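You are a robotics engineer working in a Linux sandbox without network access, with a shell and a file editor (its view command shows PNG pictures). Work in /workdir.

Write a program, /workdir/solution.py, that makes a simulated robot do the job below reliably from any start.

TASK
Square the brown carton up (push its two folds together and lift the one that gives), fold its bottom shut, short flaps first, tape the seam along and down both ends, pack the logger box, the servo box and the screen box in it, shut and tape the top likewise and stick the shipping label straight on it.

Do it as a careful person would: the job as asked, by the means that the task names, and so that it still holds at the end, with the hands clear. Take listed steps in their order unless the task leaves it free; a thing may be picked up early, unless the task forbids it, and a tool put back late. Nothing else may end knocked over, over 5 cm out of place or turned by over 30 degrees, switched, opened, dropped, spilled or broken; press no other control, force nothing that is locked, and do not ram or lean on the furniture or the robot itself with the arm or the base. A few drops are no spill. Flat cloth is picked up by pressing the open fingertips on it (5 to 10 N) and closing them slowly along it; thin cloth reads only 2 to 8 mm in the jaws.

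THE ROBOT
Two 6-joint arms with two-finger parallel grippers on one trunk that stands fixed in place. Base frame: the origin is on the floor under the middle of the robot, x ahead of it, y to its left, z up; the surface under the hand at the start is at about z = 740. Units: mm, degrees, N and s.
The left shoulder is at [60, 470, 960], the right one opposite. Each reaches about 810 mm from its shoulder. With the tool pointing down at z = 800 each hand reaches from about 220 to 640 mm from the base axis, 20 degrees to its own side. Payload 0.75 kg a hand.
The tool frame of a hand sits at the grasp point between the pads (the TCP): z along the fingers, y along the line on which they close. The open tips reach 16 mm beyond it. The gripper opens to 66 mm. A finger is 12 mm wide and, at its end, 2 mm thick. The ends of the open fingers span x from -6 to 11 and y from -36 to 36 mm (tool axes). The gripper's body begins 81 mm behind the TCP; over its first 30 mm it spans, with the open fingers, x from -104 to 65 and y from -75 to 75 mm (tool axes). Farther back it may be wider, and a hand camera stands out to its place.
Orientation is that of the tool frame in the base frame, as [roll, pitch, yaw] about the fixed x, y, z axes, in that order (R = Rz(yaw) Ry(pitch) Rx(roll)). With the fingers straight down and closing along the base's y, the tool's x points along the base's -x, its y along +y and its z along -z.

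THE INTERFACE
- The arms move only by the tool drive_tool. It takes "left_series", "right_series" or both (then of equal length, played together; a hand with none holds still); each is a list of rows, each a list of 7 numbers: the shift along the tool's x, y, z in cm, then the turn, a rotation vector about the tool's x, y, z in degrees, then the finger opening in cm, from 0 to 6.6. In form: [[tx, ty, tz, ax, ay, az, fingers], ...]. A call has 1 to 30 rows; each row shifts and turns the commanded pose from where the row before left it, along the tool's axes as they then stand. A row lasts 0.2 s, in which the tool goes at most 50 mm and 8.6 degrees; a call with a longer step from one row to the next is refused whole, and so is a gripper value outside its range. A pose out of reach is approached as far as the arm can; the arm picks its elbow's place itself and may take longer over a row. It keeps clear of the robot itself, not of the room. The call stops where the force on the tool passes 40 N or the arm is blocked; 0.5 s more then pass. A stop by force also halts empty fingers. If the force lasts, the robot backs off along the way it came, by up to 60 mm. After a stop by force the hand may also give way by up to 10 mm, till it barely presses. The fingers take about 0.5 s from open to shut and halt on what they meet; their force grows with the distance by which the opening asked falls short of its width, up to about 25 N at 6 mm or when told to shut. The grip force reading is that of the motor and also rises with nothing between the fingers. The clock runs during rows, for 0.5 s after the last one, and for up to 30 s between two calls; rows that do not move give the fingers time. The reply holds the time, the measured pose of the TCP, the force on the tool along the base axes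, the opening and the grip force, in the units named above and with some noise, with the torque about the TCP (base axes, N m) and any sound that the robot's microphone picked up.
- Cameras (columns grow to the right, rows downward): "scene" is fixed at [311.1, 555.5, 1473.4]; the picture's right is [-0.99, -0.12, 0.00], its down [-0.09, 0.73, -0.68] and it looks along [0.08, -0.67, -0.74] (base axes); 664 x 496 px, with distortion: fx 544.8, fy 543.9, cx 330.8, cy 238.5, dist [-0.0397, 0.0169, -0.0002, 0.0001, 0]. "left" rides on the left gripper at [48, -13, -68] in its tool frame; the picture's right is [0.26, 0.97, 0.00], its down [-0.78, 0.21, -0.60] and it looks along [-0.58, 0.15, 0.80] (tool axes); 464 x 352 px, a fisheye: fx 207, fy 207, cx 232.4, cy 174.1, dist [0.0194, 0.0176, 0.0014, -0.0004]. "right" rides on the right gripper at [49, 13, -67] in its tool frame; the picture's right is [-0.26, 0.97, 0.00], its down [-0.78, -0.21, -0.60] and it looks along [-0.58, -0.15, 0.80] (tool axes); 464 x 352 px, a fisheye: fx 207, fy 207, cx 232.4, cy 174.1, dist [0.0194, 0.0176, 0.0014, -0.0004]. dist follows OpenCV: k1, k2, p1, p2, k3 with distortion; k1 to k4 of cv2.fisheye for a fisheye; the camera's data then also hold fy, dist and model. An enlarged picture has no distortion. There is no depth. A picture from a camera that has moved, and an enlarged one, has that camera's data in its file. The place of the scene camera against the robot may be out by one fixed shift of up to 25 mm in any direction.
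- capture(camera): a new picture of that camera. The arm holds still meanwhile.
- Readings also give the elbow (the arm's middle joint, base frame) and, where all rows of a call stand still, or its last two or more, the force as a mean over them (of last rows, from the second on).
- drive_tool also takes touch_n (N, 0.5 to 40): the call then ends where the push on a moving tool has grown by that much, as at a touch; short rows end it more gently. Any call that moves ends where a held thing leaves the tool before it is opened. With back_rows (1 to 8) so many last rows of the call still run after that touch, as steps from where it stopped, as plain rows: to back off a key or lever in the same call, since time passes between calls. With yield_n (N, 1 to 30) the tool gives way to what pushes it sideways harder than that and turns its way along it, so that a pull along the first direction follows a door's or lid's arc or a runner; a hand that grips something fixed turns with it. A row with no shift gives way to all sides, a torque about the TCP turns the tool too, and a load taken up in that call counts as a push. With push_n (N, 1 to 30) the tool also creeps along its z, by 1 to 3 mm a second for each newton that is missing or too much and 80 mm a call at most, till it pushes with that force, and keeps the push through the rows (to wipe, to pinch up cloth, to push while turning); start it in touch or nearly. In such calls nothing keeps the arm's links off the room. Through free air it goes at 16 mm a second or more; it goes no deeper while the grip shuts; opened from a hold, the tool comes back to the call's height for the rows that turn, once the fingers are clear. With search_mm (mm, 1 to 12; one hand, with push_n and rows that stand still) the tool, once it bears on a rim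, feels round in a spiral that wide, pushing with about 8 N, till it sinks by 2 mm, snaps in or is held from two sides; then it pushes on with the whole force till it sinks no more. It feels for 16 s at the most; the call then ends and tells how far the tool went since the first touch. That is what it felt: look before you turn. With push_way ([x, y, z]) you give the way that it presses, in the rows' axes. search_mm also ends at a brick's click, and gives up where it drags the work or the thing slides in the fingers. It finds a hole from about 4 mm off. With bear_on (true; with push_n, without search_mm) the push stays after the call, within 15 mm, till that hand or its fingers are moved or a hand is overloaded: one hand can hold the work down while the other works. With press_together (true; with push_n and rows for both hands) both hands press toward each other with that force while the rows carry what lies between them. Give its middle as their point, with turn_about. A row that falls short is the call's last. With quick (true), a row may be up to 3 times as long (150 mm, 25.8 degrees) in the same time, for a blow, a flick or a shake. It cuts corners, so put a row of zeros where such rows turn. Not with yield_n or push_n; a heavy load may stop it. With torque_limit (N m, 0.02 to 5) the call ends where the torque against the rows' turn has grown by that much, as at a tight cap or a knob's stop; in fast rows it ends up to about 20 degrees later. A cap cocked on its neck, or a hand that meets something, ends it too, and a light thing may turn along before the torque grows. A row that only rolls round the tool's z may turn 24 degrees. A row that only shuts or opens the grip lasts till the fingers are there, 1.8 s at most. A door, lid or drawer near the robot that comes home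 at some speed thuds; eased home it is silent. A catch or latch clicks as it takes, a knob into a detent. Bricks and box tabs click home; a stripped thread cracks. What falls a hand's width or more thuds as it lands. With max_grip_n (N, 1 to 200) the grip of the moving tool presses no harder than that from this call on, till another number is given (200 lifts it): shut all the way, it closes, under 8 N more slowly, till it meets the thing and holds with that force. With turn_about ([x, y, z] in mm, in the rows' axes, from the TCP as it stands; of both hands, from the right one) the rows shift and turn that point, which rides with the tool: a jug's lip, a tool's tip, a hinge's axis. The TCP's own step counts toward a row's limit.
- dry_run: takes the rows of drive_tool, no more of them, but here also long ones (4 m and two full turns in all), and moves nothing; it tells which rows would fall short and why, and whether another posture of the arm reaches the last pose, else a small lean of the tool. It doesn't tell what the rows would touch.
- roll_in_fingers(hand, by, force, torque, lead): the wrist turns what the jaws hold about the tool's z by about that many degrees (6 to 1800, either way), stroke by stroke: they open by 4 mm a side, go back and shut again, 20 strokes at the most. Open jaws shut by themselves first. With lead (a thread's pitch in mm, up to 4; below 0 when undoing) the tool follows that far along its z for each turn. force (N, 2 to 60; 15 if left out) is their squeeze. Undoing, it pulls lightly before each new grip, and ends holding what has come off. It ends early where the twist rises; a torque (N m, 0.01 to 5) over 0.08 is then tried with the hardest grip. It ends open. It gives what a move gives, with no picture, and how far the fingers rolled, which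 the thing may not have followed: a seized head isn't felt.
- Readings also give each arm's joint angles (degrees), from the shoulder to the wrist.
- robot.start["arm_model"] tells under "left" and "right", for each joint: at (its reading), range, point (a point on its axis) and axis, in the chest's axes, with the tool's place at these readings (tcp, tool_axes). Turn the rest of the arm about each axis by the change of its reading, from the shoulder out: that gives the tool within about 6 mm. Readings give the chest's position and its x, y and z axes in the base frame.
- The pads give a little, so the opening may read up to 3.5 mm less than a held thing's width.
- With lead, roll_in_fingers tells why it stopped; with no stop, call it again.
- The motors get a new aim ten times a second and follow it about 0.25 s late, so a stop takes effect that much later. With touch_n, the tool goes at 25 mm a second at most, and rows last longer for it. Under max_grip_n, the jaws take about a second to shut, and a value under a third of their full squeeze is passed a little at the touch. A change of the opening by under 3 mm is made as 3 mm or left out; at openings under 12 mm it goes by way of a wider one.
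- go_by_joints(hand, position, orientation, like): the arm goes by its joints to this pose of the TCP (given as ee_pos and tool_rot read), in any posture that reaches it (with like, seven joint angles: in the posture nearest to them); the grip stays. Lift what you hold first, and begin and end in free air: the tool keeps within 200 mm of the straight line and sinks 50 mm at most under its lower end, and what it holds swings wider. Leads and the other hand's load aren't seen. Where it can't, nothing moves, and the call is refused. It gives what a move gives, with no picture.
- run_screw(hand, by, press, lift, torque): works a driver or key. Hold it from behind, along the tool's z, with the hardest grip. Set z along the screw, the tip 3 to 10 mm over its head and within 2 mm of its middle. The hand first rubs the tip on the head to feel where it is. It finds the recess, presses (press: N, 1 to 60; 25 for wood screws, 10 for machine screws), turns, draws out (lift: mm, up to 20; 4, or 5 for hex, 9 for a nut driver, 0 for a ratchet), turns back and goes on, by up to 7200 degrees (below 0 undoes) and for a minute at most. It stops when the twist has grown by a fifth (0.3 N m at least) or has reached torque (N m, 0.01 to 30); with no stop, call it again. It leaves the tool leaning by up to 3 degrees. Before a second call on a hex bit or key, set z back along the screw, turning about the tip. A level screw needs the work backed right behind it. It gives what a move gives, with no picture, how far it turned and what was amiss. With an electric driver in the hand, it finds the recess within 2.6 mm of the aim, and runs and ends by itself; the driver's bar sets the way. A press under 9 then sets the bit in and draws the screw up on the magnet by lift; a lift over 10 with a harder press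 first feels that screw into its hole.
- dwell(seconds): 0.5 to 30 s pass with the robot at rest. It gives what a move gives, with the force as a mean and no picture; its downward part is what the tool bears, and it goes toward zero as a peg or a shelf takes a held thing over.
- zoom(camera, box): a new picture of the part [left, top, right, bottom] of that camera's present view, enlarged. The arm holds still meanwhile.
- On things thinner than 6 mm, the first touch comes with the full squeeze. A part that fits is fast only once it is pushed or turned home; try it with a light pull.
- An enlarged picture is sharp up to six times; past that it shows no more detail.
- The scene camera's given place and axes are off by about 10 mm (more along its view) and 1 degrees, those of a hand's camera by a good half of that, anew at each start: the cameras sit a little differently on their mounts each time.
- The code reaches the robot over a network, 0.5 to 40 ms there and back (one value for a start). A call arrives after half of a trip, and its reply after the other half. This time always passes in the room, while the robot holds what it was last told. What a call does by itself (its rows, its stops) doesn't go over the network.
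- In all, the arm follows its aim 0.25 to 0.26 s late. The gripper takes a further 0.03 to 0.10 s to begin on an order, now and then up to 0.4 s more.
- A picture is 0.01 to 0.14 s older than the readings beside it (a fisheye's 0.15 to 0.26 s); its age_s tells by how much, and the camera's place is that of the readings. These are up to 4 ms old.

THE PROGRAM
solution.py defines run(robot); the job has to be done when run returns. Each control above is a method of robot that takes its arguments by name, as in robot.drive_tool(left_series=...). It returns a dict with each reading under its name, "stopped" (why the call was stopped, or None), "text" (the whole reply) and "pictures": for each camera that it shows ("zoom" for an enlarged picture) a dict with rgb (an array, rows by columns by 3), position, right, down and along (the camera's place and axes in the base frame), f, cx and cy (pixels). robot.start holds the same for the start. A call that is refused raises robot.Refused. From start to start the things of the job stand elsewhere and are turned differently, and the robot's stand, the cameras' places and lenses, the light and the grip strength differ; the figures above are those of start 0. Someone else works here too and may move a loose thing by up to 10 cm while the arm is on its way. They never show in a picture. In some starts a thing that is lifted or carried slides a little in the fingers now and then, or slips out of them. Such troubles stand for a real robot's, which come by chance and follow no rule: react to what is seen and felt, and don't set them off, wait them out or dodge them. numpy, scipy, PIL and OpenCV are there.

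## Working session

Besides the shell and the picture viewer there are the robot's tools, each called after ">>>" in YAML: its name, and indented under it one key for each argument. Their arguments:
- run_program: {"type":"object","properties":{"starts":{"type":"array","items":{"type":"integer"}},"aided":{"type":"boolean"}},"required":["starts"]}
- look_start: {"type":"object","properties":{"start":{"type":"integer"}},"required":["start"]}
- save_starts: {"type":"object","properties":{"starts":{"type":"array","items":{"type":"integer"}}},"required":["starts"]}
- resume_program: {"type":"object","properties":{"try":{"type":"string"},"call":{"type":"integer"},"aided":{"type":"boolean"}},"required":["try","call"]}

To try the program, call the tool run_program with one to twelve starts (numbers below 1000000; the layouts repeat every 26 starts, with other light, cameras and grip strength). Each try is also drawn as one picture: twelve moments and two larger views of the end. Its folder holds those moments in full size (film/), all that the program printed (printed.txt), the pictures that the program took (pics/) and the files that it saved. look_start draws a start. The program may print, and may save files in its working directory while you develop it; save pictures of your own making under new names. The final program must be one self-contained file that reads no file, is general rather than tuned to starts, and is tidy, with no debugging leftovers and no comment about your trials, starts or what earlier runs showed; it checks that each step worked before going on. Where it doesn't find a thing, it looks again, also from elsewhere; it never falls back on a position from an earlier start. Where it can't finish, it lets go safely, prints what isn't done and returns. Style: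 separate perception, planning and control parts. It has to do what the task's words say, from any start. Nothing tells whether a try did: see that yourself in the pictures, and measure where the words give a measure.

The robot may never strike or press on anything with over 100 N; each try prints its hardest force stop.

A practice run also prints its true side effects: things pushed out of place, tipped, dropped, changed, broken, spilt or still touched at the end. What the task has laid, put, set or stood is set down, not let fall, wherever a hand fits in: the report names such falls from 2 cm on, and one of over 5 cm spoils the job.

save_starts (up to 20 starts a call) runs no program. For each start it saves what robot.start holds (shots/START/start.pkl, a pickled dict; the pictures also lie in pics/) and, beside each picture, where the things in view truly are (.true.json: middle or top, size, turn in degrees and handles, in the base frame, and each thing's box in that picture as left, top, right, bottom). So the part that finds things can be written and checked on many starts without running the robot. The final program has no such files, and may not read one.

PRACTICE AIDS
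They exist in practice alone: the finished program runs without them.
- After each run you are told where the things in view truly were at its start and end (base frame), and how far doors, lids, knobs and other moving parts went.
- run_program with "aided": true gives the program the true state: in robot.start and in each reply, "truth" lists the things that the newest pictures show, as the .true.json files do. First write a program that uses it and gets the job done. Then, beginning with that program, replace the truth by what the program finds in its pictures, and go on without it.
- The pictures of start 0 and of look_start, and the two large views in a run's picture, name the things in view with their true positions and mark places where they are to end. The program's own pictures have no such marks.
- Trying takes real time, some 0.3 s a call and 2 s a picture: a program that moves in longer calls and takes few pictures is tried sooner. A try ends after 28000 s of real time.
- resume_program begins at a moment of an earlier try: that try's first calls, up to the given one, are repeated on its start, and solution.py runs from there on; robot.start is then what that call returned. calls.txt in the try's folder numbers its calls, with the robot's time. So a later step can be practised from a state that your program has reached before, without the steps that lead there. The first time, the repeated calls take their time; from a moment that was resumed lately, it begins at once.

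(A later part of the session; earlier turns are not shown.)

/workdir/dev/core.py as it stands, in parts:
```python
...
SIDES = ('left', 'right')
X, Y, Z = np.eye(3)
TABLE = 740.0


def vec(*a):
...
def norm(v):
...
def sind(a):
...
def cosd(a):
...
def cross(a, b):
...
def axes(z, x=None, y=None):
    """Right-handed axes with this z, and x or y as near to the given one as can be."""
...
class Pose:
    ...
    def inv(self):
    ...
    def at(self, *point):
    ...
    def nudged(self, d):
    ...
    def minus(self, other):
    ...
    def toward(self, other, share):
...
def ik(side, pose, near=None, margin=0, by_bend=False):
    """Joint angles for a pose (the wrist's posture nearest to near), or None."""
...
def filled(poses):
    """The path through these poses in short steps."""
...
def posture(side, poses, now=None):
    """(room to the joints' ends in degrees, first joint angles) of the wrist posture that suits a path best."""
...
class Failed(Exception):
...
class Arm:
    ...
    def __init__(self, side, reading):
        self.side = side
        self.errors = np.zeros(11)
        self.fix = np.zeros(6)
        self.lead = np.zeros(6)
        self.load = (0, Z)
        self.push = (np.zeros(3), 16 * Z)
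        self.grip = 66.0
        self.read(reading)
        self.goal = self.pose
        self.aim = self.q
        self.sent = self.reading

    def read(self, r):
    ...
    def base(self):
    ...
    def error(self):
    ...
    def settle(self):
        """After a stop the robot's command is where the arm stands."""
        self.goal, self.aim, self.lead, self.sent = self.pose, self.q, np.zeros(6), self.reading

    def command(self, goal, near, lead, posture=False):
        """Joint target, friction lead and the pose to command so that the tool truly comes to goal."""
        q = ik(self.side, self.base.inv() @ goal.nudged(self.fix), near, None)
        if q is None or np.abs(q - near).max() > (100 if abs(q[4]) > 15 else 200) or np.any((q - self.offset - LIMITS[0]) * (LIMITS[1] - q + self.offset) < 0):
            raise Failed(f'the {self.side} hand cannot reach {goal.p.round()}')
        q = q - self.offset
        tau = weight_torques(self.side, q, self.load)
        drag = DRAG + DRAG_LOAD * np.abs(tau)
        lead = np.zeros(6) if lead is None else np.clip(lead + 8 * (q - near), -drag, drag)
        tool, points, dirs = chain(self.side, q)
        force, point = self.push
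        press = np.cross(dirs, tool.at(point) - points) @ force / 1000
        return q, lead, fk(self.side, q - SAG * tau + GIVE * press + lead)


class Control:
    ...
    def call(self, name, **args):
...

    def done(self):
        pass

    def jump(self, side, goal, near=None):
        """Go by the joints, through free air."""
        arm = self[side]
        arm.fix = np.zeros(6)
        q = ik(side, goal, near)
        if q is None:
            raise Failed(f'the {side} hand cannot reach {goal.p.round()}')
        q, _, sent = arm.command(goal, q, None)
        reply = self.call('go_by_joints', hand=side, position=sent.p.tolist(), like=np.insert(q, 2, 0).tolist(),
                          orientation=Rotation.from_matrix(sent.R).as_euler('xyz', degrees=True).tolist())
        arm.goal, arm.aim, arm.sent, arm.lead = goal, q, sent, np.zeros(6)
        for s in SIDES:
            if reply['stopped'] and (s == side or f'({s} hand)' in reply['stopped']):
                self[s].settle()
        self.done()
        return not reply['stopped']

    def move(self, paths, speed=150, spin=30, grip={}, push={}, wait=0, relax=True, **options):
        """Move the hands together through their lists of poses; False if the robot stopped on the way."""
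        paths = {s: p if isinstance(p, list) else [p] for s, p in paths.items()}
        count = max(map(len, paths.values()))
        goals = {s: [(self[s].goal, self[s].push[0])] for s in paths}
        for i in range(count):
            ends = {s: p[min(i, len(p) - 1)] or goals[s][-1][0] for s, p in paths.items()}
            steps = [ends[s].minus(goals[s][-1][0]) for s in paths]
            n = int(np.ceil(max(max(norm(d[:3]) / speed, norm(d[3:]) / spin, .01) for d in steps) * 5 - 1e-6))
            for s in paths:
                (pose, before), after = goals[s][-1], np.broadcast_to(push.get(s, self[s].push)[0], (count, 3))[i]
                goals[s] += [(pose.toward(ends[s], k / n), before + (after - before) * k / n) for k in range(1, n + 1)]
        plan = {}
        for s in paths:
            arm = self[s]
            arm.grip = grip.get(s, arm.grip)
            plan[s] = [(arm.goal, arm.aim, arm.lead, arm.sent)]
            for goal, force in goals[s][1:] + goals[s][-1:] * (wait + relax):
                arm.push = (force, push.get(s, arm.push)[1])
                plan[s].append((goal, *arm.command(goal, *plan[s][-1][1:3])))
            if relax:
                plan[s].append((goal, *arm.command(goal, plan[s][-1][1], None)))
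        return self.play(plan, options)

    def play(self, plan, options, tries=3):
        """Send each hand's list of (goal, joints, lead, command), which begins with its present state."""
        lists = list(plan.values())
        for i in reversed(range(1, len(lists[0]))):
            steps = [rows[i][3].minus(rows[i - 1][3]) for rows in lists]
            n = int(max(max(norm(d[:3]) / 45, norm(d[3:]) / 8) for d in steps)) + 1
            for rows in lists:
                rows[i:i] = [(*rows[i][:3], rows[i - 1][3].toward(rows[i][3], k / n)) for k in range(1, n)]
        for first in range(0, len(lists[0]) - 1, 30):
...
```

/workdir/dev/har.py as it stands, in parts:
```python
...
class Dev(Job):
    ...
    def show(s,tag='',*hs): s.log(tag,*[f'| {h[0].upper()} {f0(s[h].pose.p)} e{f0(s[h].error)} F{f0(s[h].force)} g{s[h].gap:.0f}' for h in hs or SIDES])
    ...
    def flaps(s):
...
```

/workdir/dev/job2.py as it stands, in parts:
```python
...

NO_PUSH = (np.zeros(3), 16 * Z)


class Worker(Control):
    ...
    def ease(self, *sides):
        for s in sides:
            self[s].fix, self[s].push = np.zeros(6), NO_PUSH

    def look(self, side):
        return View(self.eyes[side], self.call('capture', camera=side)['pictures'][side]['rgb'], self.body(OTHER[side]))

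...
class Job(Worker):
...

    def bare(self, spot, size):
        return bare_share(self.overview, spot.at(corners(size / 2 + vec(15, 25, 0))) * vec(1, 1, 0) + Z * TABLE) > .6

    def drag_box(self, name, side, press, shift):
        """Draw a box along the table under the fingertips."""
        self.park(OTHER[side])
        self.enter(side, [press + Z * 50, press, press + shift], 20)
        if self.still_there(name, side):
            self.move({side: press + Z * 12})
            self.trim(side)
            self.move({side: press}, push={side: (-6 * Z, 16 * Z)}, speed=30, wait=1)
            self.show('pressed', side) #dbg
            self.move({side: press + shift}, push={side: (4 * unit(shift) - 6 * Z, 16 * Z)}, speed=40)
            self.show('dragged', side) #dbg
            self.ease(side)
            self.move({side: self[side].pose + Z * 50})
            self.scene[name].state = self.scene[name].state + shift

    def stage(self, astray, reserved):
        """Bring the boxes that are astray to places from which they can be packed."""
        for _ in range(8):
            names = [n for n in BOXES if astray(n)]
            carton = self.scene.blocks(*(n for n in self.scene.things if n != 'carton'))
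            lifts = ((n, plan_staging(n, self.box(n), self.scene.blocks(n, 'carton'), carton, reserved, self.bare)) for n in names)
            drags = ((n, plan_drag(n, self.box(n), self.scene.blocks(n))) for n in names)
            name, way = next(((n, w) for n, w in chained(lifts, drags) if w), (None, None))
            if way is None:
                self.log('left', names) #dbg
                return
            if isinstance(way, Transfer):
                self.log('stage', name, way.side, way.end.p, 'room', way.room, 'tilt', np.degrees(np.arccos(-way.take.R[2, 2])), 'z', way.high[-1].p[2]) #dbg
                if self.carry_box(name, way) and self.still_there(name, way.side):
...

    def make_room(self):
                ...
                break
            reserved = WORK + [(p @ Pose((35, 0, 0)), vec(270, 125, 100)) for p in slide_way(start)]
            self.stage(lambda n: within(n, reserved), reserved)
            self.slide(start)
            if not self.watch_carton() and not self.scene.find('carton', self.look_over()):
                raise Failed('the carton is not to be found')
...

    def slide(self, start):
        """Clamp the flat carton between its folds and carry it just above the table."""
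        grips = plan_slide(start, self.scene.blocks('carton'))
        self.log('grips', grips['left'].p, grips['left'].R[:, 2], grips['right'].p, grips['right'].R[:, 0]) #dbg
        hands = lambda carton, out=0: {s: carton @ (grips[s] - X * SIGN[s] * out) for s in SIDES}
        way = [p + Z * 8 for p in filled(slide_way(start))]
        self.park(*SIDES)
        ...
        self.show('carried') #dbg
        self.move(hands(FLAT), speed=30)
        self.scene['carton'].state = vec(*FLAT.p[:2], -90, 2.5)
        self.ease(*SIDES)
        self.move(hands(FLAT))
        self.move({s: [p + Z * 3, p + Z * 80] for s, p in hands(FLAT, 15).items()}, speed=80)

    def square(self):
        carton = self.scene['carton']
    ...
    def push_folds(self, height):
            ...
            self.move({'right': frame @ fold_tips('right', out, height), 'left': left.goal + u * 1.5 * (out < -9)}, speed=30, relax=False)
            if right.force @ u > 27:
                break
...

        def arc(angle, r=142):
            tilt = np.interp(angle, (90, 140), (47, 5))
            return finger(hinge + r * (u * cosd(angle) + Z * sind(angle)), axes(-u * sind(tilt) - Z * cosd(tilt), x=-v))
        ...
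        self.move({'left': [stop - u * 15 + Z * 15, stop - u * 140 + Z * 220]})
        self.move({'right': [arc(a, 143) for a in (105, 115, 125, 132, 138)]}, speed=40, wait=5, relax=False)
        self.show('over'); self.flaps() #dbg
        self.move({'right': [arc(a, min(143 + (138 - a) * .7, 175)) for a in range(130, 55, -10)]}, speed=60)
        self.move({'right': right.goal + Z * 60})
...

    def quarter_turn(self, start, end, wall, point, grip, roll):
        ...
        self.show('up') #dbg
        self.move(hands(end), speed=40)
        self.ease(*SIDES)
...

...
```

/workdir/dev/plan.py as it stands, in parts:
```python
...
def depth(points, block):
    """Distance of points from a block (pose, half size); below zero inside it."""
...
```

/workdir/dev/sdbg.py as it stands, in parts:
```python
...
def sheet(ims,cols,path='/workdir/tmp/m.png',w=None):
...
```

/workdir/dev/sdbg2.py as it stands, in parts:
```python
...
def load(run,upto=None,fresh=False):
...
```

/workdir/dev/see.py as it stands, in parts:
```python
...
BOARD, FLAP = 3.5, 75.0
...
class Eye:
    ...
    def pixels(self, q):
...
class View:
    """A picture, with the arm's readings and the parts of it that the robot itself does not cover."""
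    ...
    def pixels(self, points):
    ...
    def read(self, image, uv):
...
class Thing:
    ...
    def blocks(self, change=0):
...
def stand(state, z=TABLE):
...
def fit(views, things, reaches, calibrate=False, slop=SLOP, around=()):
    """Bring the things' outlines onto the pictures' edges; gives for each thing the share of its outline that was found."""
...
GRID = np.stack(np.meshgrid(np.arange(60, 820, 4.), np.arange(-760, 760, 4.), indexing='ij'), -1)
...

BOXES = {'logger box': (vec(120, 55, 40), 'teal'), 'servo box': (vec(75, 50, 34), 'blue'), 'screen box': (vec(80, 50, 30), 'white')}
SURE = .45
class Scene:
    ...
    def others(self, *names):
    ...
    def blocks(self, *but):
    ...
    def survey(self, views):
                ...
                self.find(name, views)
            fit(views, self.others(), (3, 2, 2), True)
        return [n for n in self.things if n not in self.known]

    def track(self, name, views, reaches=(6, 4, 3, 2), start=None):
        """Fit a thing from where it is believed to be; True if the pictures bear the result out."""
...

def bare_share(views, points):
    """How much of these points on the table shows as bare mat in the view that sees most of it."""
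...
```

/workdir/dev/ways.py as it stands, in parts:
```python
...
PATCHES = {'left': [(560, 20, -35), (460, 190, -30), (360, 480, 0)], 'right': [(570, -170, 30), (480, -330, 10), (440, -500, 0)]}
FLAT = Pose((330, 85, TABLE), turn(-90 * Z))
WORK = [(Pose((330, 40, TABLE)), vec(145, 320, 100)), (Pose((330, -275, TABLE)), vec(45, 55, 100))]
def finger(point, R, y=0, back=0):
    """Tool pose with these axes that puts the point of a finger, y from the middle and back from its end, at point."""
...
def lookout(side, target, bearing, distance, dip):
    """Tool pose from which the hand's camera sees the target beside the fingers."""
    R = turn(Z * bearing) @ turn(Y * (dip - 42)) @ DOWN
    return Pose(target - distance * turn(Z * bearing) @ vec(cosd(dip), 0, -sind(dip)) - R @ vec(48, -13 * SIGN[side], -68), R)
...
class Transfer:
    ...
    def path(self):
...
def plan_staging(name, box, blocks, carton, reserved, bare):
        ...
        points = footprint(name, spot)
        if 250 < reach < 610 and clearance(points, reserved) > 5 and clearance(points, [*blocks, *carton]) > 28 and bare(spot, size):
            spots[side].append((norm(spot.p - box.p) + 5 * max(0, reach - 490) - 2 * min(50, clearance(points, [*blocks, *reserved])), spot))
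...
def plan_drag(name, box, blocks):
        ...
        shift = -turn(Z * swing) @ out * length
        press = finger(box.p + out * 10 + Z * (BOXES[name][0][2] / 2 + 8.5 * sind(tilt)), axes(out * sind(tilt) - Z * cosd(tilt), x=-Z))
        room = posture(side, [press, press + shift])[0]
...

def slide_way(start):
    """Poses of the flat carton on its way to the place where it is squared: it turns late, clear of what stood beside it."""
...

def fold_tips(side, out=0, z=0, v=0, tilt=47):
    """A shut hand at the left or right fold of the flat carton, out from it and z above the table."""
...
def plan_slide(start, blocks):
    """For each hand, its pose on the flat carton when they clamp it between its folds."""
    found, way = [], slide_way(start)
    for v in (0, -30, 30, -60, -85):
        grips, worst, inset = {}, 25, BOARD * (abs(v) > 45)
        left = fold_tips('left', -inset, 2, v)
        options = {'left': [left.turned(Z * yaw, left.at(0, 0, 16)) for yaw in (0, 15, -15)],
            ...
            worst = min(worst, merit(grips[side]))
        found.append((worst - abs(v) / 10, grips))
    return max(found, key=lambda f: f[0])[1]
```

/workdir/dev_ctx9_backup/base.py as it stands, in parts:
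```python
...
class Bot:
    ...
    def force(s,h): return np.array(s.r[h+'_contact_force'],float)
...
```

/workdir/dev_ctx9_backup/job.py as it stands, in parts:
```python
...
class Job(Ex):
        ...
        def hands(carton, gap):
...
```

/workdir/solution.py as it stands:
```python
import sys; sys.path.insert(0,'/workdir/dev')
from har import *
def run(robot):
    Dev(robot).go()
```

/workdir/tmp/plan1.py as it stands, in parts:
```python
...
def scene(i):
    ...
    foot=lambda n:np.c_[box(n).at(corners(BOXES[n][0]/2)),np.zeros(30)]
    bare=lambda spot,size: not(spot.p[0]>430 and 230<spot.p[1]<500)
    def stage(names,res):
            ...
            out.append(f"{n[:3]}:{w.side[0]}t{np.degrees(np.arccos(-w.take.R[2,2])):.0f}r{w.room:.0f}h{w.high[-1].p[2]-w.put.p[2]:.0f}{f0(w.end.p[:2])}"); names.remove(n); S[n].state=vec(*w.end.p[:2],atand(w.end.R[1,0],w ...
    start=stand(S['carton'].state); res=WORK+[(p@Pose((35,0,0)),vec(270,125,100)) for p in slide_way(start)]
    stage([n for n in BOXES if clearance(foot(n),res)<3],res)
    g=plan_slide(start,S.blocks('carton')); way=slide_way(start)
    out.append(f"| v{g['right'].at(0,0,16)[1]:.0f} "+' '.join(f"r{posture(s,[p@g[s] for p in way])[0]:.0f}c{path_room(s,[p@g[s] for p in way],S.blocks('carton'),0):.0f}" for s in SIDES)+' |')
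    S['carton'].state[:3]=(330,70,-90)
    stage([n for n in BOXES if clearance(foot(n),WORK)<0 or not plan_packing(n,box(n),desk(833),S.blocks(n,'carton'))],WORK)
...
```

View /workdir/tmp/m.png

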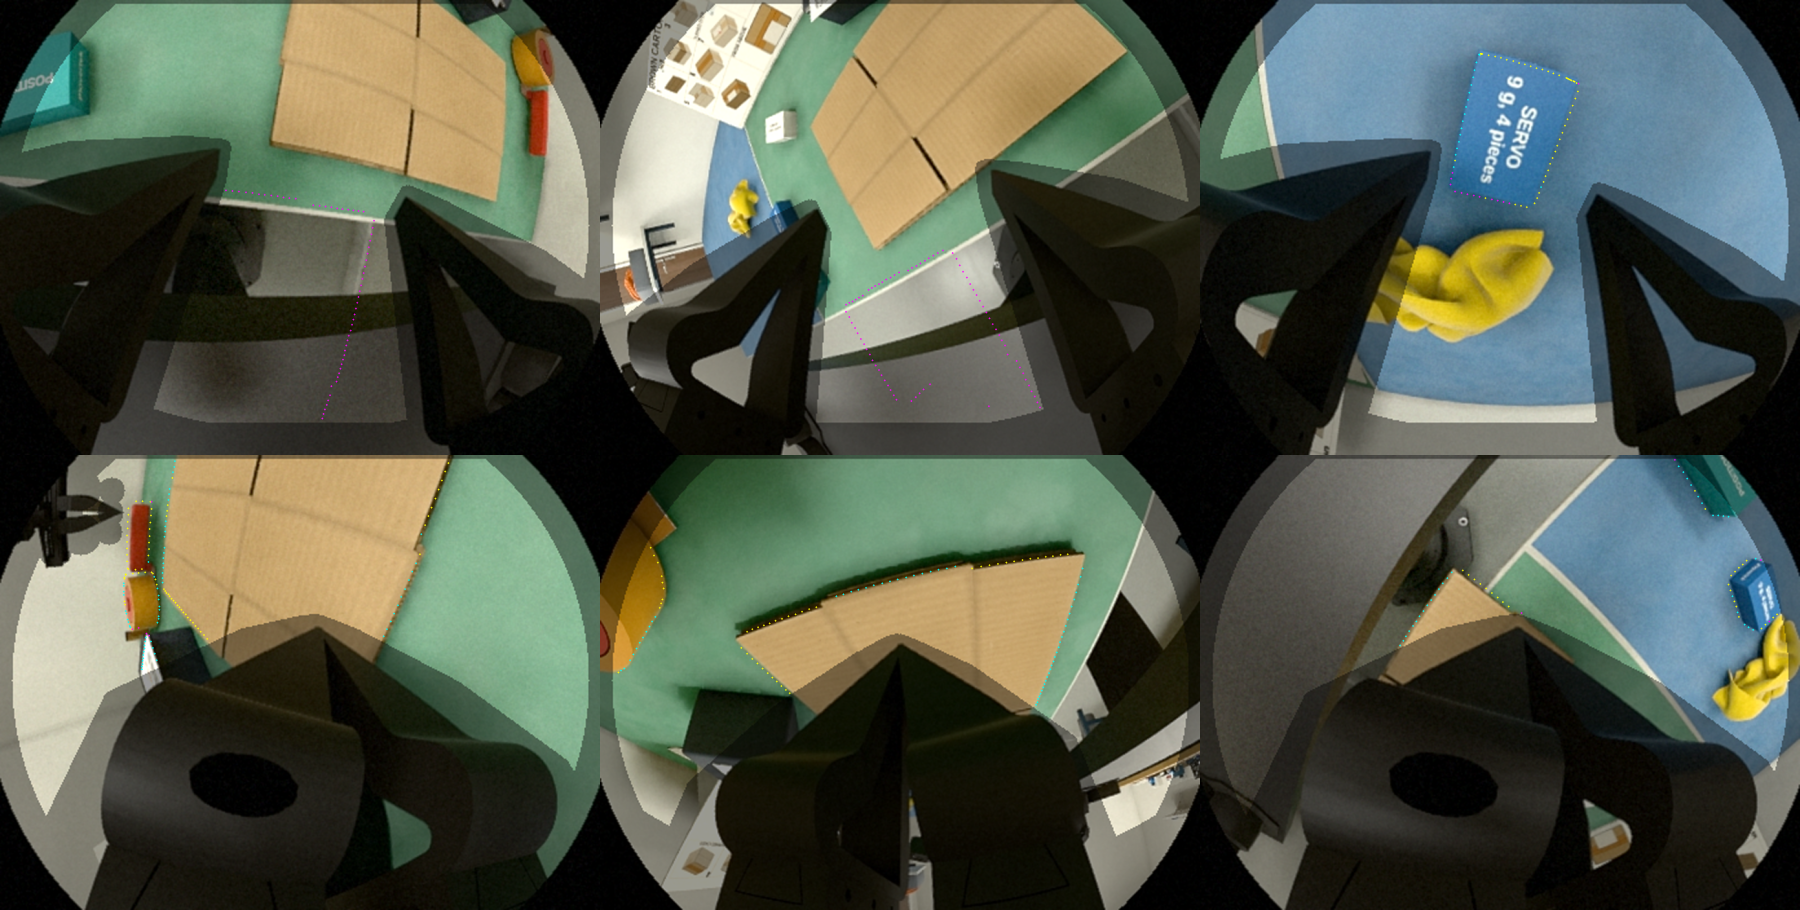

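```bash
cd /workdir; sed -n 114,122p runs/094_start0/calls.txt | cut -c1-400; tail -14 runs/094_start8/log.txt; tail -8 runs/094_start25/log.txt; grep -n "arc\|142\|143" -r runs/025_start0/solution.py runs/017_start0/solution.py | head -20
```

```text
114 144.6 s drive_tool
115 145.4 s drive_tool
116 146.2 s drive_tool
117 148.3 s drive_tool
118 149.2 s drive_tool
119 154.3 s drive_tool
120 157.2 s drive_tool
[129 182s] SAVED 2 call 129
[129 182s] ===== squaring the carton
[130 184s] enter left 43 [22.4 17.0 133.9 82.7 42.9 -48.7]
[132 188s] enter right 44 [24.1 17.6 132.6 83.2 42.3 -47.7]
[135 190s]   see carton [333.6 83.3 -89.5 2.4] share 0.79 c[330.1 7.3 746.3] fw[330 82 744] u-89.7/-0.00 vz0.00 th2.0 bot 0 -0 0 0 top 0 - 0 0
[137 194s] tip on table 0.66 -1.15
[154 208s] pushed -46 | L [334 213 751] e[2 21 2 0 -0 3] F[0 24 11] g0 | R [342 -182 756] e[6 -38 -1 -3 0 -5] F[4 -27 -0] g0
[154 208s]    true c[332.1 15.0 747.3] fw[331 90 745] u-89.3/-0.01 vz-0.00 th2.2 bot 0 -0 0 0 top 0 - 0 0
[155 210s] lifted | L [334 213 751] e[2 21 2 0 -0 3] F[-0 24 11] g0 | R [341 -179 782] e[6 -36 0 -2 -0 -5] F[7 -22 -8] g0
[155 210s]    true c[332.2 16.5 760.3] fw[331 90 745] u-89.3/-0.01 vz0.00 th12.2 bot 0 -0 0 0 top 0 - 0 0
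[156 211s] STOP stopped in row 3 (left hand): the force on the tool passed its limit at 43 N (the readings are from after the 
[158 218s] upright | L [338 217 751] e[3 4 -0 -0 0 1] F[1 4 2] g0 | R [361 -13 902] e[20 5 4 1 -1 -5] F[-11 -10 21] g0
[158 218s]    true c[342.9 101.5 821.3] fw[344 94 747] u-85.0/-0.03 vz-0.00 th97.1 bot 0 -0 0 0 top 1 - 0 0
[159 221s] FAILED squaring the carton: the right hand cannot reach [340.  84. 856.]
    reply = getattr(self.robot, name)(**args)
    return self._answer()
           ~~~~~~~~~~~~^^
Refused: it found no way there; nothing moved

runs/025_start0/solution.py:10:    def at(th,r=143):
runs/025_start0/solution.py:15:            c.move(dict(right=at(th,min(143+(top-th)*.7,165))),speed=60,relax=False); out.append(f'{th}:{now()}')
```

```bash
cd /workdir; cat runs/025_start0/solution.py; cat runs/025_start0/printed.txt | tail -50 | cut -c1-220
```

```text
import sys; sys.path.insert(0,'/workdir/dev')
from dbg import *
import time
def run(robot):
    c=Dev(robot,0); L,R=c['left'],c['right']; u,v=c.mem['u'],c.mem['v']
    tip=lambda p,Rm:Pose(p-Rm[:,2]*16,Rm)
    now=lambda: c.now('left wall')
    c.cap('scene'); th=now(); t=R.pose.at(0,0,16); H=t-150*(u*cosd(th)+Z*sind(th)); print(H,th)
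    c.move(dict(left=[L.goal-u*15+Z*15,L.goal-u*120+Z*250]))
    def at(th,r=143):
        tl=np.interp(th,[90,140],[47,5]); return tip(H+r*(u*cosd(th)+Z*sind(th)),axes(-u*sind(tl)-Z*cosd(tl),x=-v))
    def back(top):
        out=[]
        for th in range(top,25,-10):
            c.move(dict(right=at(th,min(143+(top-th)*.7,165))),speed=60,relax=False); out.append(f'{th}:{now()}')
        print(' back',*out)
    for top in (120,):
        for th in range(100,171,10):
            c.move(dict(right=at(th)),speed=40,relax=False); print(th,now(),f0(R.force),f0(R.error),f0(c.T('brown carton')['centre']))
        c.cap('scene'); c.carton(); back(170)
    c.cap('scene'); c.carton()
resumed; match 0.03 call 44
[ 329.1 -142.9  744.8] 95.1
100 100.7 [-7 -4 8] [1 5 7 1 0 -0] [336 -29 742]
110 110.2 [-6 -5 5] [1 5 7 1 -0 -0] [336 -29 742]
120 120.1 [-6 -5 5] [-1 6 7 1 -0 -0] [336 -29 742]
130 130.5 [-6 -6 4] [-3 7 7 1 -0 0] [336 -29 742]
140 135.0 [-7 -15 18] [10 -2 16 1 -1 -1] [336 -29 742]
[52] STOP stopped in row 4 (right hand): the force on the tool passed its limit at 40 N (the readings are from after the
150 135.0 [3 6 3] [0 0 0 0 0 0] [339 -22 742]
[53] STOP stopped in row 8 (right hand): the force on the tool passed its limit at 40 N (the readings are from after the
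160 135.0 [1 3 1] [0 0 0 0 0 0] [342 -10 742]
[54] STOP stopped in row 7 (right hand): the force on the tool passed its limit at 40 N (the readings are from after the
170 135.0 [-1 -3 2] [0 0 0 0 0 0] [344 -5 742]
     C [344 -5 742] y-94.0 t0 bw[352 100 851] ang 135/135 bot(f,r,b,l) 0 -0 0 0  top 0 -0 0 0
[56] STOP stopped in row 6 (right hand): the force on the tool passed its limit at 40 N (the readings are from after the
[57] STOP stopped in row 6 (right hand): the force on the tool passed its limit at 40 N (the readings are from after the
 back 170:135.0 160:135.0 150:135.0 140:131.2 130:118.0 120:102.2 110:92.8 100:92.6 90:92.6 80:92.6 70:92.6 60:92.6 50:92.6 40:92.6 30:92.6
     C [345 -2 742] y-94.0 t0 bw[346 5 895] ang 93/93 bot(f,r,b,l) 0 -0 0 0  top 0 -0 0 0
```

```bash
cd /workdir; cat runs/017_start0/solution.py; cat runs/017_start0/printed.txt | tail -50 | cut -c1-200
```

```text
import sys; sys.path.insert(0,'/workdir/dev')
from dbg import *
def run(robot):
    c=Dev(robot,0); L,R=c['left'],c['right']; K=[]
    tip=lambda p,Rm:Pose(p-Rm[:,2]*16,Rm)
    now=lambda: c.now('left wall')
    bw=c.T('brown carton back wall'); a=vec(*bw['pivot'])-vec(*c.T('brown carton left wall')['centre']); u=unit(a*vec(1,1,0)); v=cross(Z,u); o=vec(*bw['centre'][:2],740)-150*u
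    P=lambda a,z,w=0: o+u*a+v*w+Z*z
    tl,tr=48,47
    RL=axes(u*sind(tl)-Z*cosd(tl),x=-v); RR=axes(-u*sind(tr)-Z*cosd(tr),x=-v)
    def log():
        pv=vec(*c.T('brown carton back wall')['pivot']); tp=R.pose.at(0,0,16)
        for A in (L,R): K.append((A.side,A.q,ik(A.side,A.sent,A.q),A.force,A.moment))
        pickle.dump(K,open('K.pkl','wb'))
        return f"{R.force@u:.0f}/{L.force@u:.0f},z{tp[2]-pv[2]:.1f},u{(tp-pv)@u:.0f}:{now()}"
    c.jump('left',tip(P(-130,100),RL)); c.jump('right',tip(P(280,100),RR))
    c.move(dict(left=tip(P(-116,12),RL),right=tip(P(275,12),RR)),grip=dict(left=0,right=0)); c.trim(*SIDES); c.cap('scene')
    c.move(dict(left=tip(P(-116,-2),RL),right=tip(P(275,-2),RR)),speed=30); c.show('down')
    z0=R.pose.at(0,0,16)[2]-740; print('tip on table',z0,L.pose.at(0,0,16)[2]-740)
    hz=z0+7.5
    c.move(dict(right=tip(P(267,hz),RR)),speed=30); c.trim('right',tol=.6)
    out=[]
    for d in range(0,-60,-3):
        for A in (L,R): A.fix[:3]-=.5*v*(A.error[:3]@v)
        R.fix[2]-=.5*R.error[2]
        c.move(dict(right=tip(P(260+d,hz),RR),left=L.goal+u*(1.5 if d<-8 else 0)),speed=30,relax=False); out.append(log())
        if R.force@u>27 or now()>5: break
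    print(*out); c.show('pushed'); out=[]
    for k in range(8):
        c.move(dict(right=R.goal+Z*3),speed=30,relax=False); out.append(log())
    print(*out); c.show('lifted'); c.mem.update(u=u,v=v,o=o); c.cap('scene'); c.carton()
    if now()<5: return
    th=now(); t=R.pose.at(0,0,16); H=t-150*(u*cosd(th)+Z*sind(th))
    L.fix[:]=0; R.fix[:]=0; Lp=L.pose-Z*3
    for th in range(15,100,10):
        c.move(dict(right=tip(H+(150-8)*(u*cosd(th)+Z*sind(th)),RR),left=Lp),speed=40,relax=False); print(th,log(),f0(R.force),f0(R.error))
    c.cap('scene'); c.carton()
    c.move(dict(right=R.goal+Z*15+u*25),speed=30); c.carton()
    c.call('dwell',seconds=3);c.cap('scene'); c.carton()
    c.call('dwell',seconds=20);c.cap('scene'); c.carton()
[8] down | L [335 81 752] e[2 -2 3 -1 -0 0] F[2 -1 -1] g0 | R [300 -329 752] e[-2 1 3 1 0 0] F[-3 -9 15] g0
tip on table 1.3585760196011734 0.9463876287901485
2/4,z-0.3,u1:2.0 2/5,z0.1,u1:2.0 2/4,z-0.6,u1:2.0 6/-5,z-0.2,u1:2.0 9/-0,z-0.1,u1:2.0 11/-3,z-0.2,u1:2.1 12/-4,z0.0,u2:2.1 14/-6,z0.0,u1:2.0 17/-8,z-0.0,u1:2.0 24/-12,z-0.0,u1:2.0 25/-12,z-0.1,u1:2.0 
[25] pushed | L [338 89 751] e[6 21 3 0 -1 3] F[7 13 0] g0 | R [307 -306 759] e[2 -27 -1 -2 -1 -5] F[2 -31 -0] g0
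26/-14,z-0.1,u1:2.3 27/-15,z-0.6,u1:3.3 25/-15,z-0.8,u1:4.4 26/-15,z-0.5,u1:5.7 25/-16,z-0.2,u1:7.2 23/-14,z-0.6,u2:8.6 23/-14,z-0.5,u1:9.8 22/-14,z0.2,u1:11.3
[33] lifted | L [338 90 751] e[6 22 3 0 -1 4] F[5 14 2] g0 | R [308 -303 783] e[2 -23 -0 -1 -0 -4] F[5 -23 -7] g0
     C [330 -34 742] y-95.0 t0 bw[317 -181 775] ang 11/nan bot(f,r,b,l) 0 nan 0 0  top -0 nan 0 0
15 5/1,z-0.2,u1:8.9 [-3 -5 -8] [3 -6 -2 -0 0 -1]
25 9/-1,z-0.4,u1:8.8 [0 -9 -8] [4 -11 -2 -1 0 -1]
35 7/-1,z-1.2,u2:32.2 [-1 -7 -7] [4 -6 -1 -0 0 -1]
45 9/-2,z-0.5,u2:41.6 [-3 -9 -3] [5 -7 -1 -0 -0 -1]
55 10/-2,z-0.3,u2:52.2 [-3 -9 1] [5 -6 3 -0 -0 -1]
65 8/-2,z-0.5,u3:62.7 [-4 -8 3] [6 -5 5 0 -0 -1]
75 10/-1,z0.3,u2:73.8 [-8 -10 13] [7 -2 7 1 -1 -1]
85 8/-1,z0.4,u2:84.4 [-6 -7 13] [7 -0 9 1 -0 -1]
95 4/-2,z1.2,u1:95.0 [-3 -4 10] [8 3 10 1 -0 -1]
     C [337 -29 743] y-95.0 t1 bw[338 -18 897] ang 95/nan bot(f,r,b,l) 0 nan 0 0  top 0 nan 0 0
     C [337 -29 743] y-95.0 t1 bw[336 -47 897] ang 84/nan bot(f,r,b,l) 0 nan 0 0  top 0 nan 0 0
     C [337 -29 743] y-95.0 t1 bw[336 -47 898] ang 84/nan bot(f,r,b,l) 0 nan 0 0  top 0 nan 0 0
     C [334 -32 745] y-94.0 t1 bw[336 -47 898] ang 84/nan bot(f,r,b,l) 0 nan 0 0  top 0 nan 0 0
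```

```bash
cd /workdir; python - <<'E'
p='dev/core.py'; s=open(p).read()
a=s.index("    def move(self, paths"); b=s.index("    def play(self")
s=s[:a]+'''    def move(self, paths, speed=150, spin=30, grip={}, push={}, wait=0, relax=True, **options):
        """Move the hands together through their lists of poses; False if the robot stopped on the way.

        push gives a hand's force (one, or one for each pose) and the point of the tool at which it acts."""
        paths = {s: p if isinstance(p, list) else [p] for s, p in paths.items()}
        count = max(map(len, paths.values()))
        goals = {s: [(self[s].goal, self[s].strain)] for s in paths}
        for i in range(count):
            ends = {s: (p[min(i, len(p) - 1)] or goals[s][-1][0], np.r_[self[s].fix, np.broadcast_to(push.get(s, self[s].push)[0], (count, 3))[i]])
                    for s, p in paths.items()}
            steps = [ends[s][0].minus(goals[s][-1][0]) + (ends[s][1] - goals[s][-1][1])[:6] for s in paths]
            n = int(np.ceil(max(max(norm(d[:3]) / speed, norm(d[3:]) / spin, .01) for d in steps) * 5 - 1e-6))
            for s in paths:
                (pose, before), (end, after) = goals[s][-1], ends[s]
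                goals[s] += [(pose.toward(end, k / n), before + (after - before) * k / n) for k in range(1, n + 1)]
        plan = {}
        for s in paths:
            arm = self[s]
            arm.grip, arm.strain = grip.get(s, arm.grip), goals[s][-1][1]
            arm.push = (arm.strain[6:], push.get(s, arm.push)[1])
            plan[s] = [(arm.goal, arm.aim, arm.lead, arm.sent)]
            for goal, strain in goals[s][1:] + goals[s][-1:] * (wait + relax):
                plan[s].append((goal, *arm.command(goal, strain, *plan[s][-1][1:3])))
            if relax:
                plan[s].append((goal, *arm.command(goal, strain, plan[s][-1][1], None)))
        return self.play(plan, options)

'''+s[b:]
s=s.replace('''    def command(self, goal, near, lead, posture=False):
        """Joint target, friction lead and the pose to command so that the tool truly comes to goal."""
        q = ik(self.side, self.base.inv() @ goal.nudged(self.fix), near, None)''','''    def command(self, goal, strain, near, lead):
        """Joint target, friction lead and the pose to command so that the tool truly comes to goal; strain is a correction and a force."""
        q = ik(self.side, self.base.inv() @ goal.nudged(strain[:6]), near, None)''')
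s=s.replace('''        force, point = self.push
        press = np.cross(dirs, tool.at(point) - points) @ force / 1000''','''        press = np.cross(dirs, tool.at(self.push[1]) - points) @ strain[6:] / 1000''')
s=s.replace('''        arm.fix = np.zeros(6)
        q = ik(side, goal, near)''','''        arm.ease()
        arm.strain = np.zeros(9)
        q = ik(side, goal, near)''')
s=s.replace("arm.command(goal, q, None)","arm.command(goal, arm.strain, q, None)")
s=s.replace('''        self.fix = np.zeros(6)
        self.lead = np.zeros(6)
        self.load = (0, Z)
        self.push = (np.zeros(3), 16 * Z)
        self.grip = 66.0
        self.read(reading)
        self.goal = self.pose
        self.aim = self.q
        self.sent = self.reading
''','''        self.load = (0, Z)
        self.grip = 66.0
        self.read(reading)
        self.settle()
''')
s=s.replace('''        self.goal, self.aim, self.lead, self.sent = self.pose, self.q, np.zeros(6), self.reading
''','''        self.goal, self.aim, self.lead, self.sent, self.strain = self.pose, self.q, np.zeros(6), self.reading, np.zeros(9)
        self.ease()

    def ease(self):
        """Have the next move drop the correction and the push."""
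        self.fix, self.push = np.zeros(6), (np.zeros(3), TIP)
''')
s=s.replace("TABLE = 740.0\n","TABLE = 740.0\nTIP = 16 * Z\n")
s=s.replace('''        reply = getattr(self.robot, name)(**args)
''','''        try:
            reply = getattr(self.robot, name)(**args)
        except self.robot.Refused as refusal:
            raise Failed(f'the robot refuses a move: {refusal}')
''')
s=s.replace('''    def done(self):
        pass

''','').replace("            self.done()\n","").replace("        self.done()\n","")
open(p,'w').write(s)

p='dev/see.py'; s=open(p).read()
a=s.index("def bare_share")
s=s[:a].rstrip()+"\n"
s=s.replace('''            fit(views, self.others(), (3, 2, 2), True)
''','''            fit(views, self.others(), (3, 2, 2), True)
            self.clutter = clutter(views, self.blocks())
''')
s=s.replace('''BOXES = {'logger''','''def clutter(views, known):
    """For each place of the grid, the distance to the nearest one that shows neither bare table nor a known block."""
    points = np.dstack([GRID, np.full(GRID.shape[:2], TABLE)])
    bare = np.zeros(GRID.shape[:2], bool)
    for v in views:
        uv = v.pixels(points)
        bare |= v.read(v.free & cv2.erode(v.masks['table'].astype(np.uint8), np.ones((3, 3))), uv) > .99
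    for pose, half in known:
        bare |= depth(points.reshape(-1, 3), (pose, half + 80 * Z)).reshape(bare.shape) < 15
    return 4 * cv2.distanceTransform(cv2.morphologyEx(bare.astype(np.uint8), cv2.MORPH_CLOSE, np.ones((6, 6))), cv2.DIST_L2, 3)


BOXES = {'logger''')
s=s.replace('''    def track(self''','''    def bare(self, points):
        """Whether these places are well away from the table's edge and from all that is no part of the job."""
        return map_coordinates(self.clutter, ((points[:, :2] - GRID[0, 0]) / 4).T, order=0).min() > 35

    def track(self''')
open(p,'w').write(s)

p='dev/ways.py'; s=open(p).read()
s=s.replace("(dip - 42)","(dip - 76)").replace("bare(spot, size)","bare(points)").replace("FLAT = Pose((330, 85,","FLAT = Pose((330, 80,")
s=s.replace("box.p + out * 10 + Z","box.p + Z")
a=s.index("def slide_way"); b=s.index("def fold_tips")
s=s[:a]+'''def slide_way(start, end):
    """Poses of the flat carton on its way: it turns late, clear of what stood beside it."""
    return [start, Pose((start.p + end.p) / 2, start.toward(end, .3).R), end]


'''+s[b:]
s=s.replace('''    """For each hand, its pose on the flat carton when they clamp it between its folds."""
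    found, way = [], slide_way(start)
    for v in (0, -30, 30, -60, -85):
        grips, worst, inset = {}, 25, BOARD * (abs(v) > 45)
''','''    """For each hand, its pose on the flat carton when they clamp it between its folds, and where they can bring it so."""
    found = []
    for v in (0, -30, 30, -60, -85):
        grips, worst, inset = {}, 25, BOARD * (abs(v) > 45)
        way = slide_way(start, FLAT + X * max(0, -v - 30))
''').replace('''        found.append((worst - abs(v) / 10, grips))
    return max(found, key=lambda f: f[0])[1]''','''        found.append((worst - abs(v) / 10, grips, way[-1]))
    return max(found, key=lambda f: f[0])[1:]''')
open(p,'w').write(s)

p='dev/job2.py'; s=open(p).read()
s=s.replace("NO_PUSH = (np.zeros(3), 16 * Z)\n\n","").replace("16 * Z)","TIP)")
s=s.replace("            self[s].fix, self[s].push = np.zeros(6), NO_PUSH\n","            self[s].ease()\n")
s=s.replace('''        return View(self.eyes[side], self.call(''','''        self.call('dwell', seconds=.5)
        return View(self.eyes[side], self.call(''')
a=s.index("    def bare(self"); b=s.index("    def drag_box")
s=s[:a]+s[b:]
s=s.replace("reserved, self.bare)","reserved, self.scene.bare)")
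s=s.replace('''            reserved = WORK + [(p @ Pose((35, 0, 0)), vec(270, 125, 100)) for p in slide_way(start)]
            self.stage(lambda n: within(n, reserved), reserved)
            self.slide(start)
''','''            grips, end = plan_slide(start, self.scene.blocks('carton', *BOXES))
            reserved = WORK + [(p @ Pose((35, 0, 0)), vec(270, 125, 100)) for p in slide_way(start, end)]
            self.stage(lambda n: within(n, reserved), reserved)
            self.slide(start, end, grips)
''')
s=s.replace("def slide(self, start):","def slide(self, start, end, grips):").replace("        grips = plan_slide(start, self.scene.blocks('carton'))\n","").replace("filled(slide_way(start))","filled(slide_way(start, end))")
s=s.replace("hands(FLAT","hands(end").replace("vec(*FLAT.p[:2], -90, 2.5)","vec(*end.p[:2], -90, 2.5)")
s=s.replace("if right.force @ u > 27:","if (right.force - left.force) @ u > 43:")
s=s.replace("(90, 140), (47, 5))","(90, 140), (47, 22))")
s=s.replace('''        self.ease(*SIDES)
        stop = left.pose - Z * 3
        self.move({'right': arc(15), 'left': stop}, speed=40, relax=False)
        self.move({'right': [arc(a) for a in range(25, 96, 10)]}, speed=40, relax=False)
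''','''        def lead(angles, r, wait=0):
            for angle in angles:
                right.fix[:3] -= .6 * v * (right.error[:3] @ v)
                self.move({'right': arc(angle, r)}, speed=50, relax=False, wait=wait)
                self.show(angle, 'right'); self.flaps() #dbg
        self.ease(*SIDES)
        stop = left.pose - Z * 2
        self.move({'right': arc(18), 'left': stop}, speed=25, relax=False)
        self.show('eased'); self.flaps() #dbg
        lead(range(30, 96, 13), 142)
''')
s=s.replace('''        self.move({'right': [arc(a, 143) for a in (105, 115, 125, 132, 138)]}, speed=40, wait=5, relax=False)
        self.show('over'); self.flaps() #dbg
''','''        lead((108, 120, 130), 143)
        lead([138], 143, 5)
''')
open(p,'w').write(s)
p='tmp/plan1.py'; s=open(p).read()
s=s.replace("bare=lambda spot,size: not(spot.p[0]>430 and 230<spot.p[1]<500)","bare=lambda p: not((p[:,0]>465)&(p[:,1]>255)&(p[:,1]<475)).any()")
s=s.replace("start=stand(S['carton'].state); res=WORK+[(p@Pose((35,0,0)),vec(270,125,100)) for p in slide_way(start)]","start=stand(S['carton'].state); g,end=plan_slide(start,S.blocks('carton',*BOXES)); res=WORK+[(p@Pose((35,0,0)),vec(270,125,100)) for p in slide_way(start,end)]")
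s=s.replace("g=plan_slide(start,S.blocks('carton')); way=slide_way(start)","way=slide_way(start,end)").replace("(330,70,-90)","(330,80,-90)")
open(p,'w').write(s)
E
python - <<'E'
import sys; sys.path.insert(0,'/workdir/dev')
from sdbg2 import *
ims=[]
for st in (0,8,25):
    eyes,V=load(f'094_start{st}',upto=52); K=[b[:2] for t in [v for v in load(f'094_start{st}')[1] if v.n>52][0].things.values() for b in t.shape(t.state)]
    c=clutter(V,K); ims.append(np.dstack([np.clip(c*5,0,255),(c>35)*255,np.clip(c*5,0,255)]).astype(np.uint8)[::-1,::-1])
sheet([cv2.resize(i,None,fx=2,fy=2) for i in ims],2)
v=X; u=-Y; hinge=vec(330,-23,744.5)
for a,t in((95,45),(120,32),(138,23)): print(posture('right',[finger(hinge+143*(u*cosd(a)+Z*sind(a)),axes(-u*sind(t)-Z*cosd(t),x=-v))]))
E
(python tmp/plan1.py 0 1 2 3 4 5 6 7 8 9 10 11 12 > tmp/p1.txt & python tmp/plan1.py 13 14 15 16 17 18 19 20 21 22 23 24 25 > tmp/p2.txt; wait); cat tmp/p1.txt tmp/p2.txt
```

```text
(np.float64(59.36956640270686), array([ 48.66,  21.69, 104.49,  61.14,  32.22,   1.2 ]))
(np.float64(59.286693115192655), array([56.26, 33.16, 81.9 , 26.84, 40.68, 39.47]))
(np.float64(59.194960095675576), array([60.07, 45.17, 62.34, 14.1 , 53.14, 53.51]))
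0 | v0 r46c71 r35c88 | scr:rt30r41h110[430 -380] sq 36 lrr 1s
1 log:lt0r48h45[370 430] | v0 r46c73 r54c89 | scr:rt40r22h200[490 -350] sq 51 llr 1s
2 ser:lt0r55h45[400 430] | v0 r46c75 r53c16 | scr:rt40r14h45[490 -350] sq 51 llr 1s
3 log:lt40r25h45[400 460] | v0 r46c40 r51c15 | ser:lt20r18h45[550 520] sq 129 llr 1s
4 log:lt0r49h45[370 430] | v0 r45c73 r54c28 | ser:lt30r26h45[520 520] scr:rt50r34h110[490 -350] sq 51 llr 1s
5 log:lt0r53h45[400 430] ser:lt40r21h45[520 520] | v0 r44c76 r36c20 | sq 57 llr 1s
6 log:lt0r48h45[400 430] | v0 r46c76 r35c109 | sq 80 lrr 1s
7 log:lt0r53h45[400 430] | v0 r46c76 r54c30 | scr:rt40r21h110[520 -320] DRAG ser:lt40[-85 52] sq 53 llr 1s
8 log:lt0r35h45[310 460] ser:lt0r59h45[460 520] | v0 r46c73 r53c110 | DRAG scr:lt40[-81 59] scr:lt10r21h45[550 190] sq 117 lll 1s
9 ser:lt20r39h45[400 430] | v0 r46c79 r54c15 | log:lt50r21h45[550 520] DRAG scr:rt40[-99 -16] sq 65 llr 1s
10 | v0 r45c164 r54c59 | log:lt40r25h45[400 460] scr:rt40r13h110[490 -350] sq 51 lrr 1s
11 log:lt0r51h45[400 430] ser:lt0r36h65[310 520] | v-60 r35c83 r38c17 | scr:rt40r20h200[520 -350] sq 60 llr 1s
12 log:lt0r41h45[340 460] | v0 r46c52 r26c106 | ser:lt40r34h45[520 520] scr:lt50r18h45[550 190] sq 59 lll 1s
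13 log:lt0r55h45[400 430] | v0 r30c52 r34c50 | ser:lt40r32h110[520 520] DRAG scr:rt40[-85 -53] sq 110 llr 1s
14 ser:lt0r55h45[400 430] | v0 r44c79 r48c112 | log:lt50r22h45[550 520] sq 86 llr 1s
15 log:lt0r54h45[400 430] | v0 r46c76 r54c15 | scr:rt40r20h45[460 -320] DRAG ser:lt40[-80 60] ser:lt20r19h45[520 520] sq 32 llr 2s
16 log:lt0r35h45[310 460] ser:lt0r52h45[520 520] scr:lt0r51h65[370 580] | v0 r46c92 r40c156 | sq 123 lll 1s
17 log:lt0r48h45[370 430] | v0 r46c64 r52c63 | DRAG scr:rt20[-86 -50] sq 65 llr 1s
18 log:lt0r35h45[310 460] ser:lt0r59h45[460 520] | v0 r46c92 r54c59 | scr:rt30r35h110[460 -350] sq 45 llr 1s
19 log:lt0r55h45[400 430] scr:lt20r41h45[520 520] | v0 r46c40 r51c15 | sq 129 lll 1s
20 ser:lt0r55h45[400 430] | v0 r45c79 r36c96 | log:lt50r15h45[550 520] scr:lt30r29h110[400 520] sq 71 lll 1s
21 log:lt30r25h45[400 430] ser:rt0r43h110[610 -380] scr:lt0r60h65[520 520] | v0 r46c76 r30c31 | sq 5 lrl 1s
22 log:lt0r48h45[370 430] ser:lt0r37h65[310 550] scr:lt0r49h45[520 520] | v0 r38c71 r47c124 | sq 119 lll 1s
23 log:lt0r35h45[310 460] scr:lt0r44h45[490 520] | v0 r46c92 r54c51 | ser:rt40r22h110[490 -350] sq 48 lrl 1s
24 log:lt0r55h45[400 430] | v0 r46c76 r51c15 | ser:lt30r49h45[520 520] scr:rt40r20h110[460 -350] sq 45 llr 1s
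25 log:lt0r55h45[400 430] | v-85 r40c83 r47c5 | ser:lt30r27h45[550 520] scr:rt40r12h65[550 -290] sq 46 llr 1s
```

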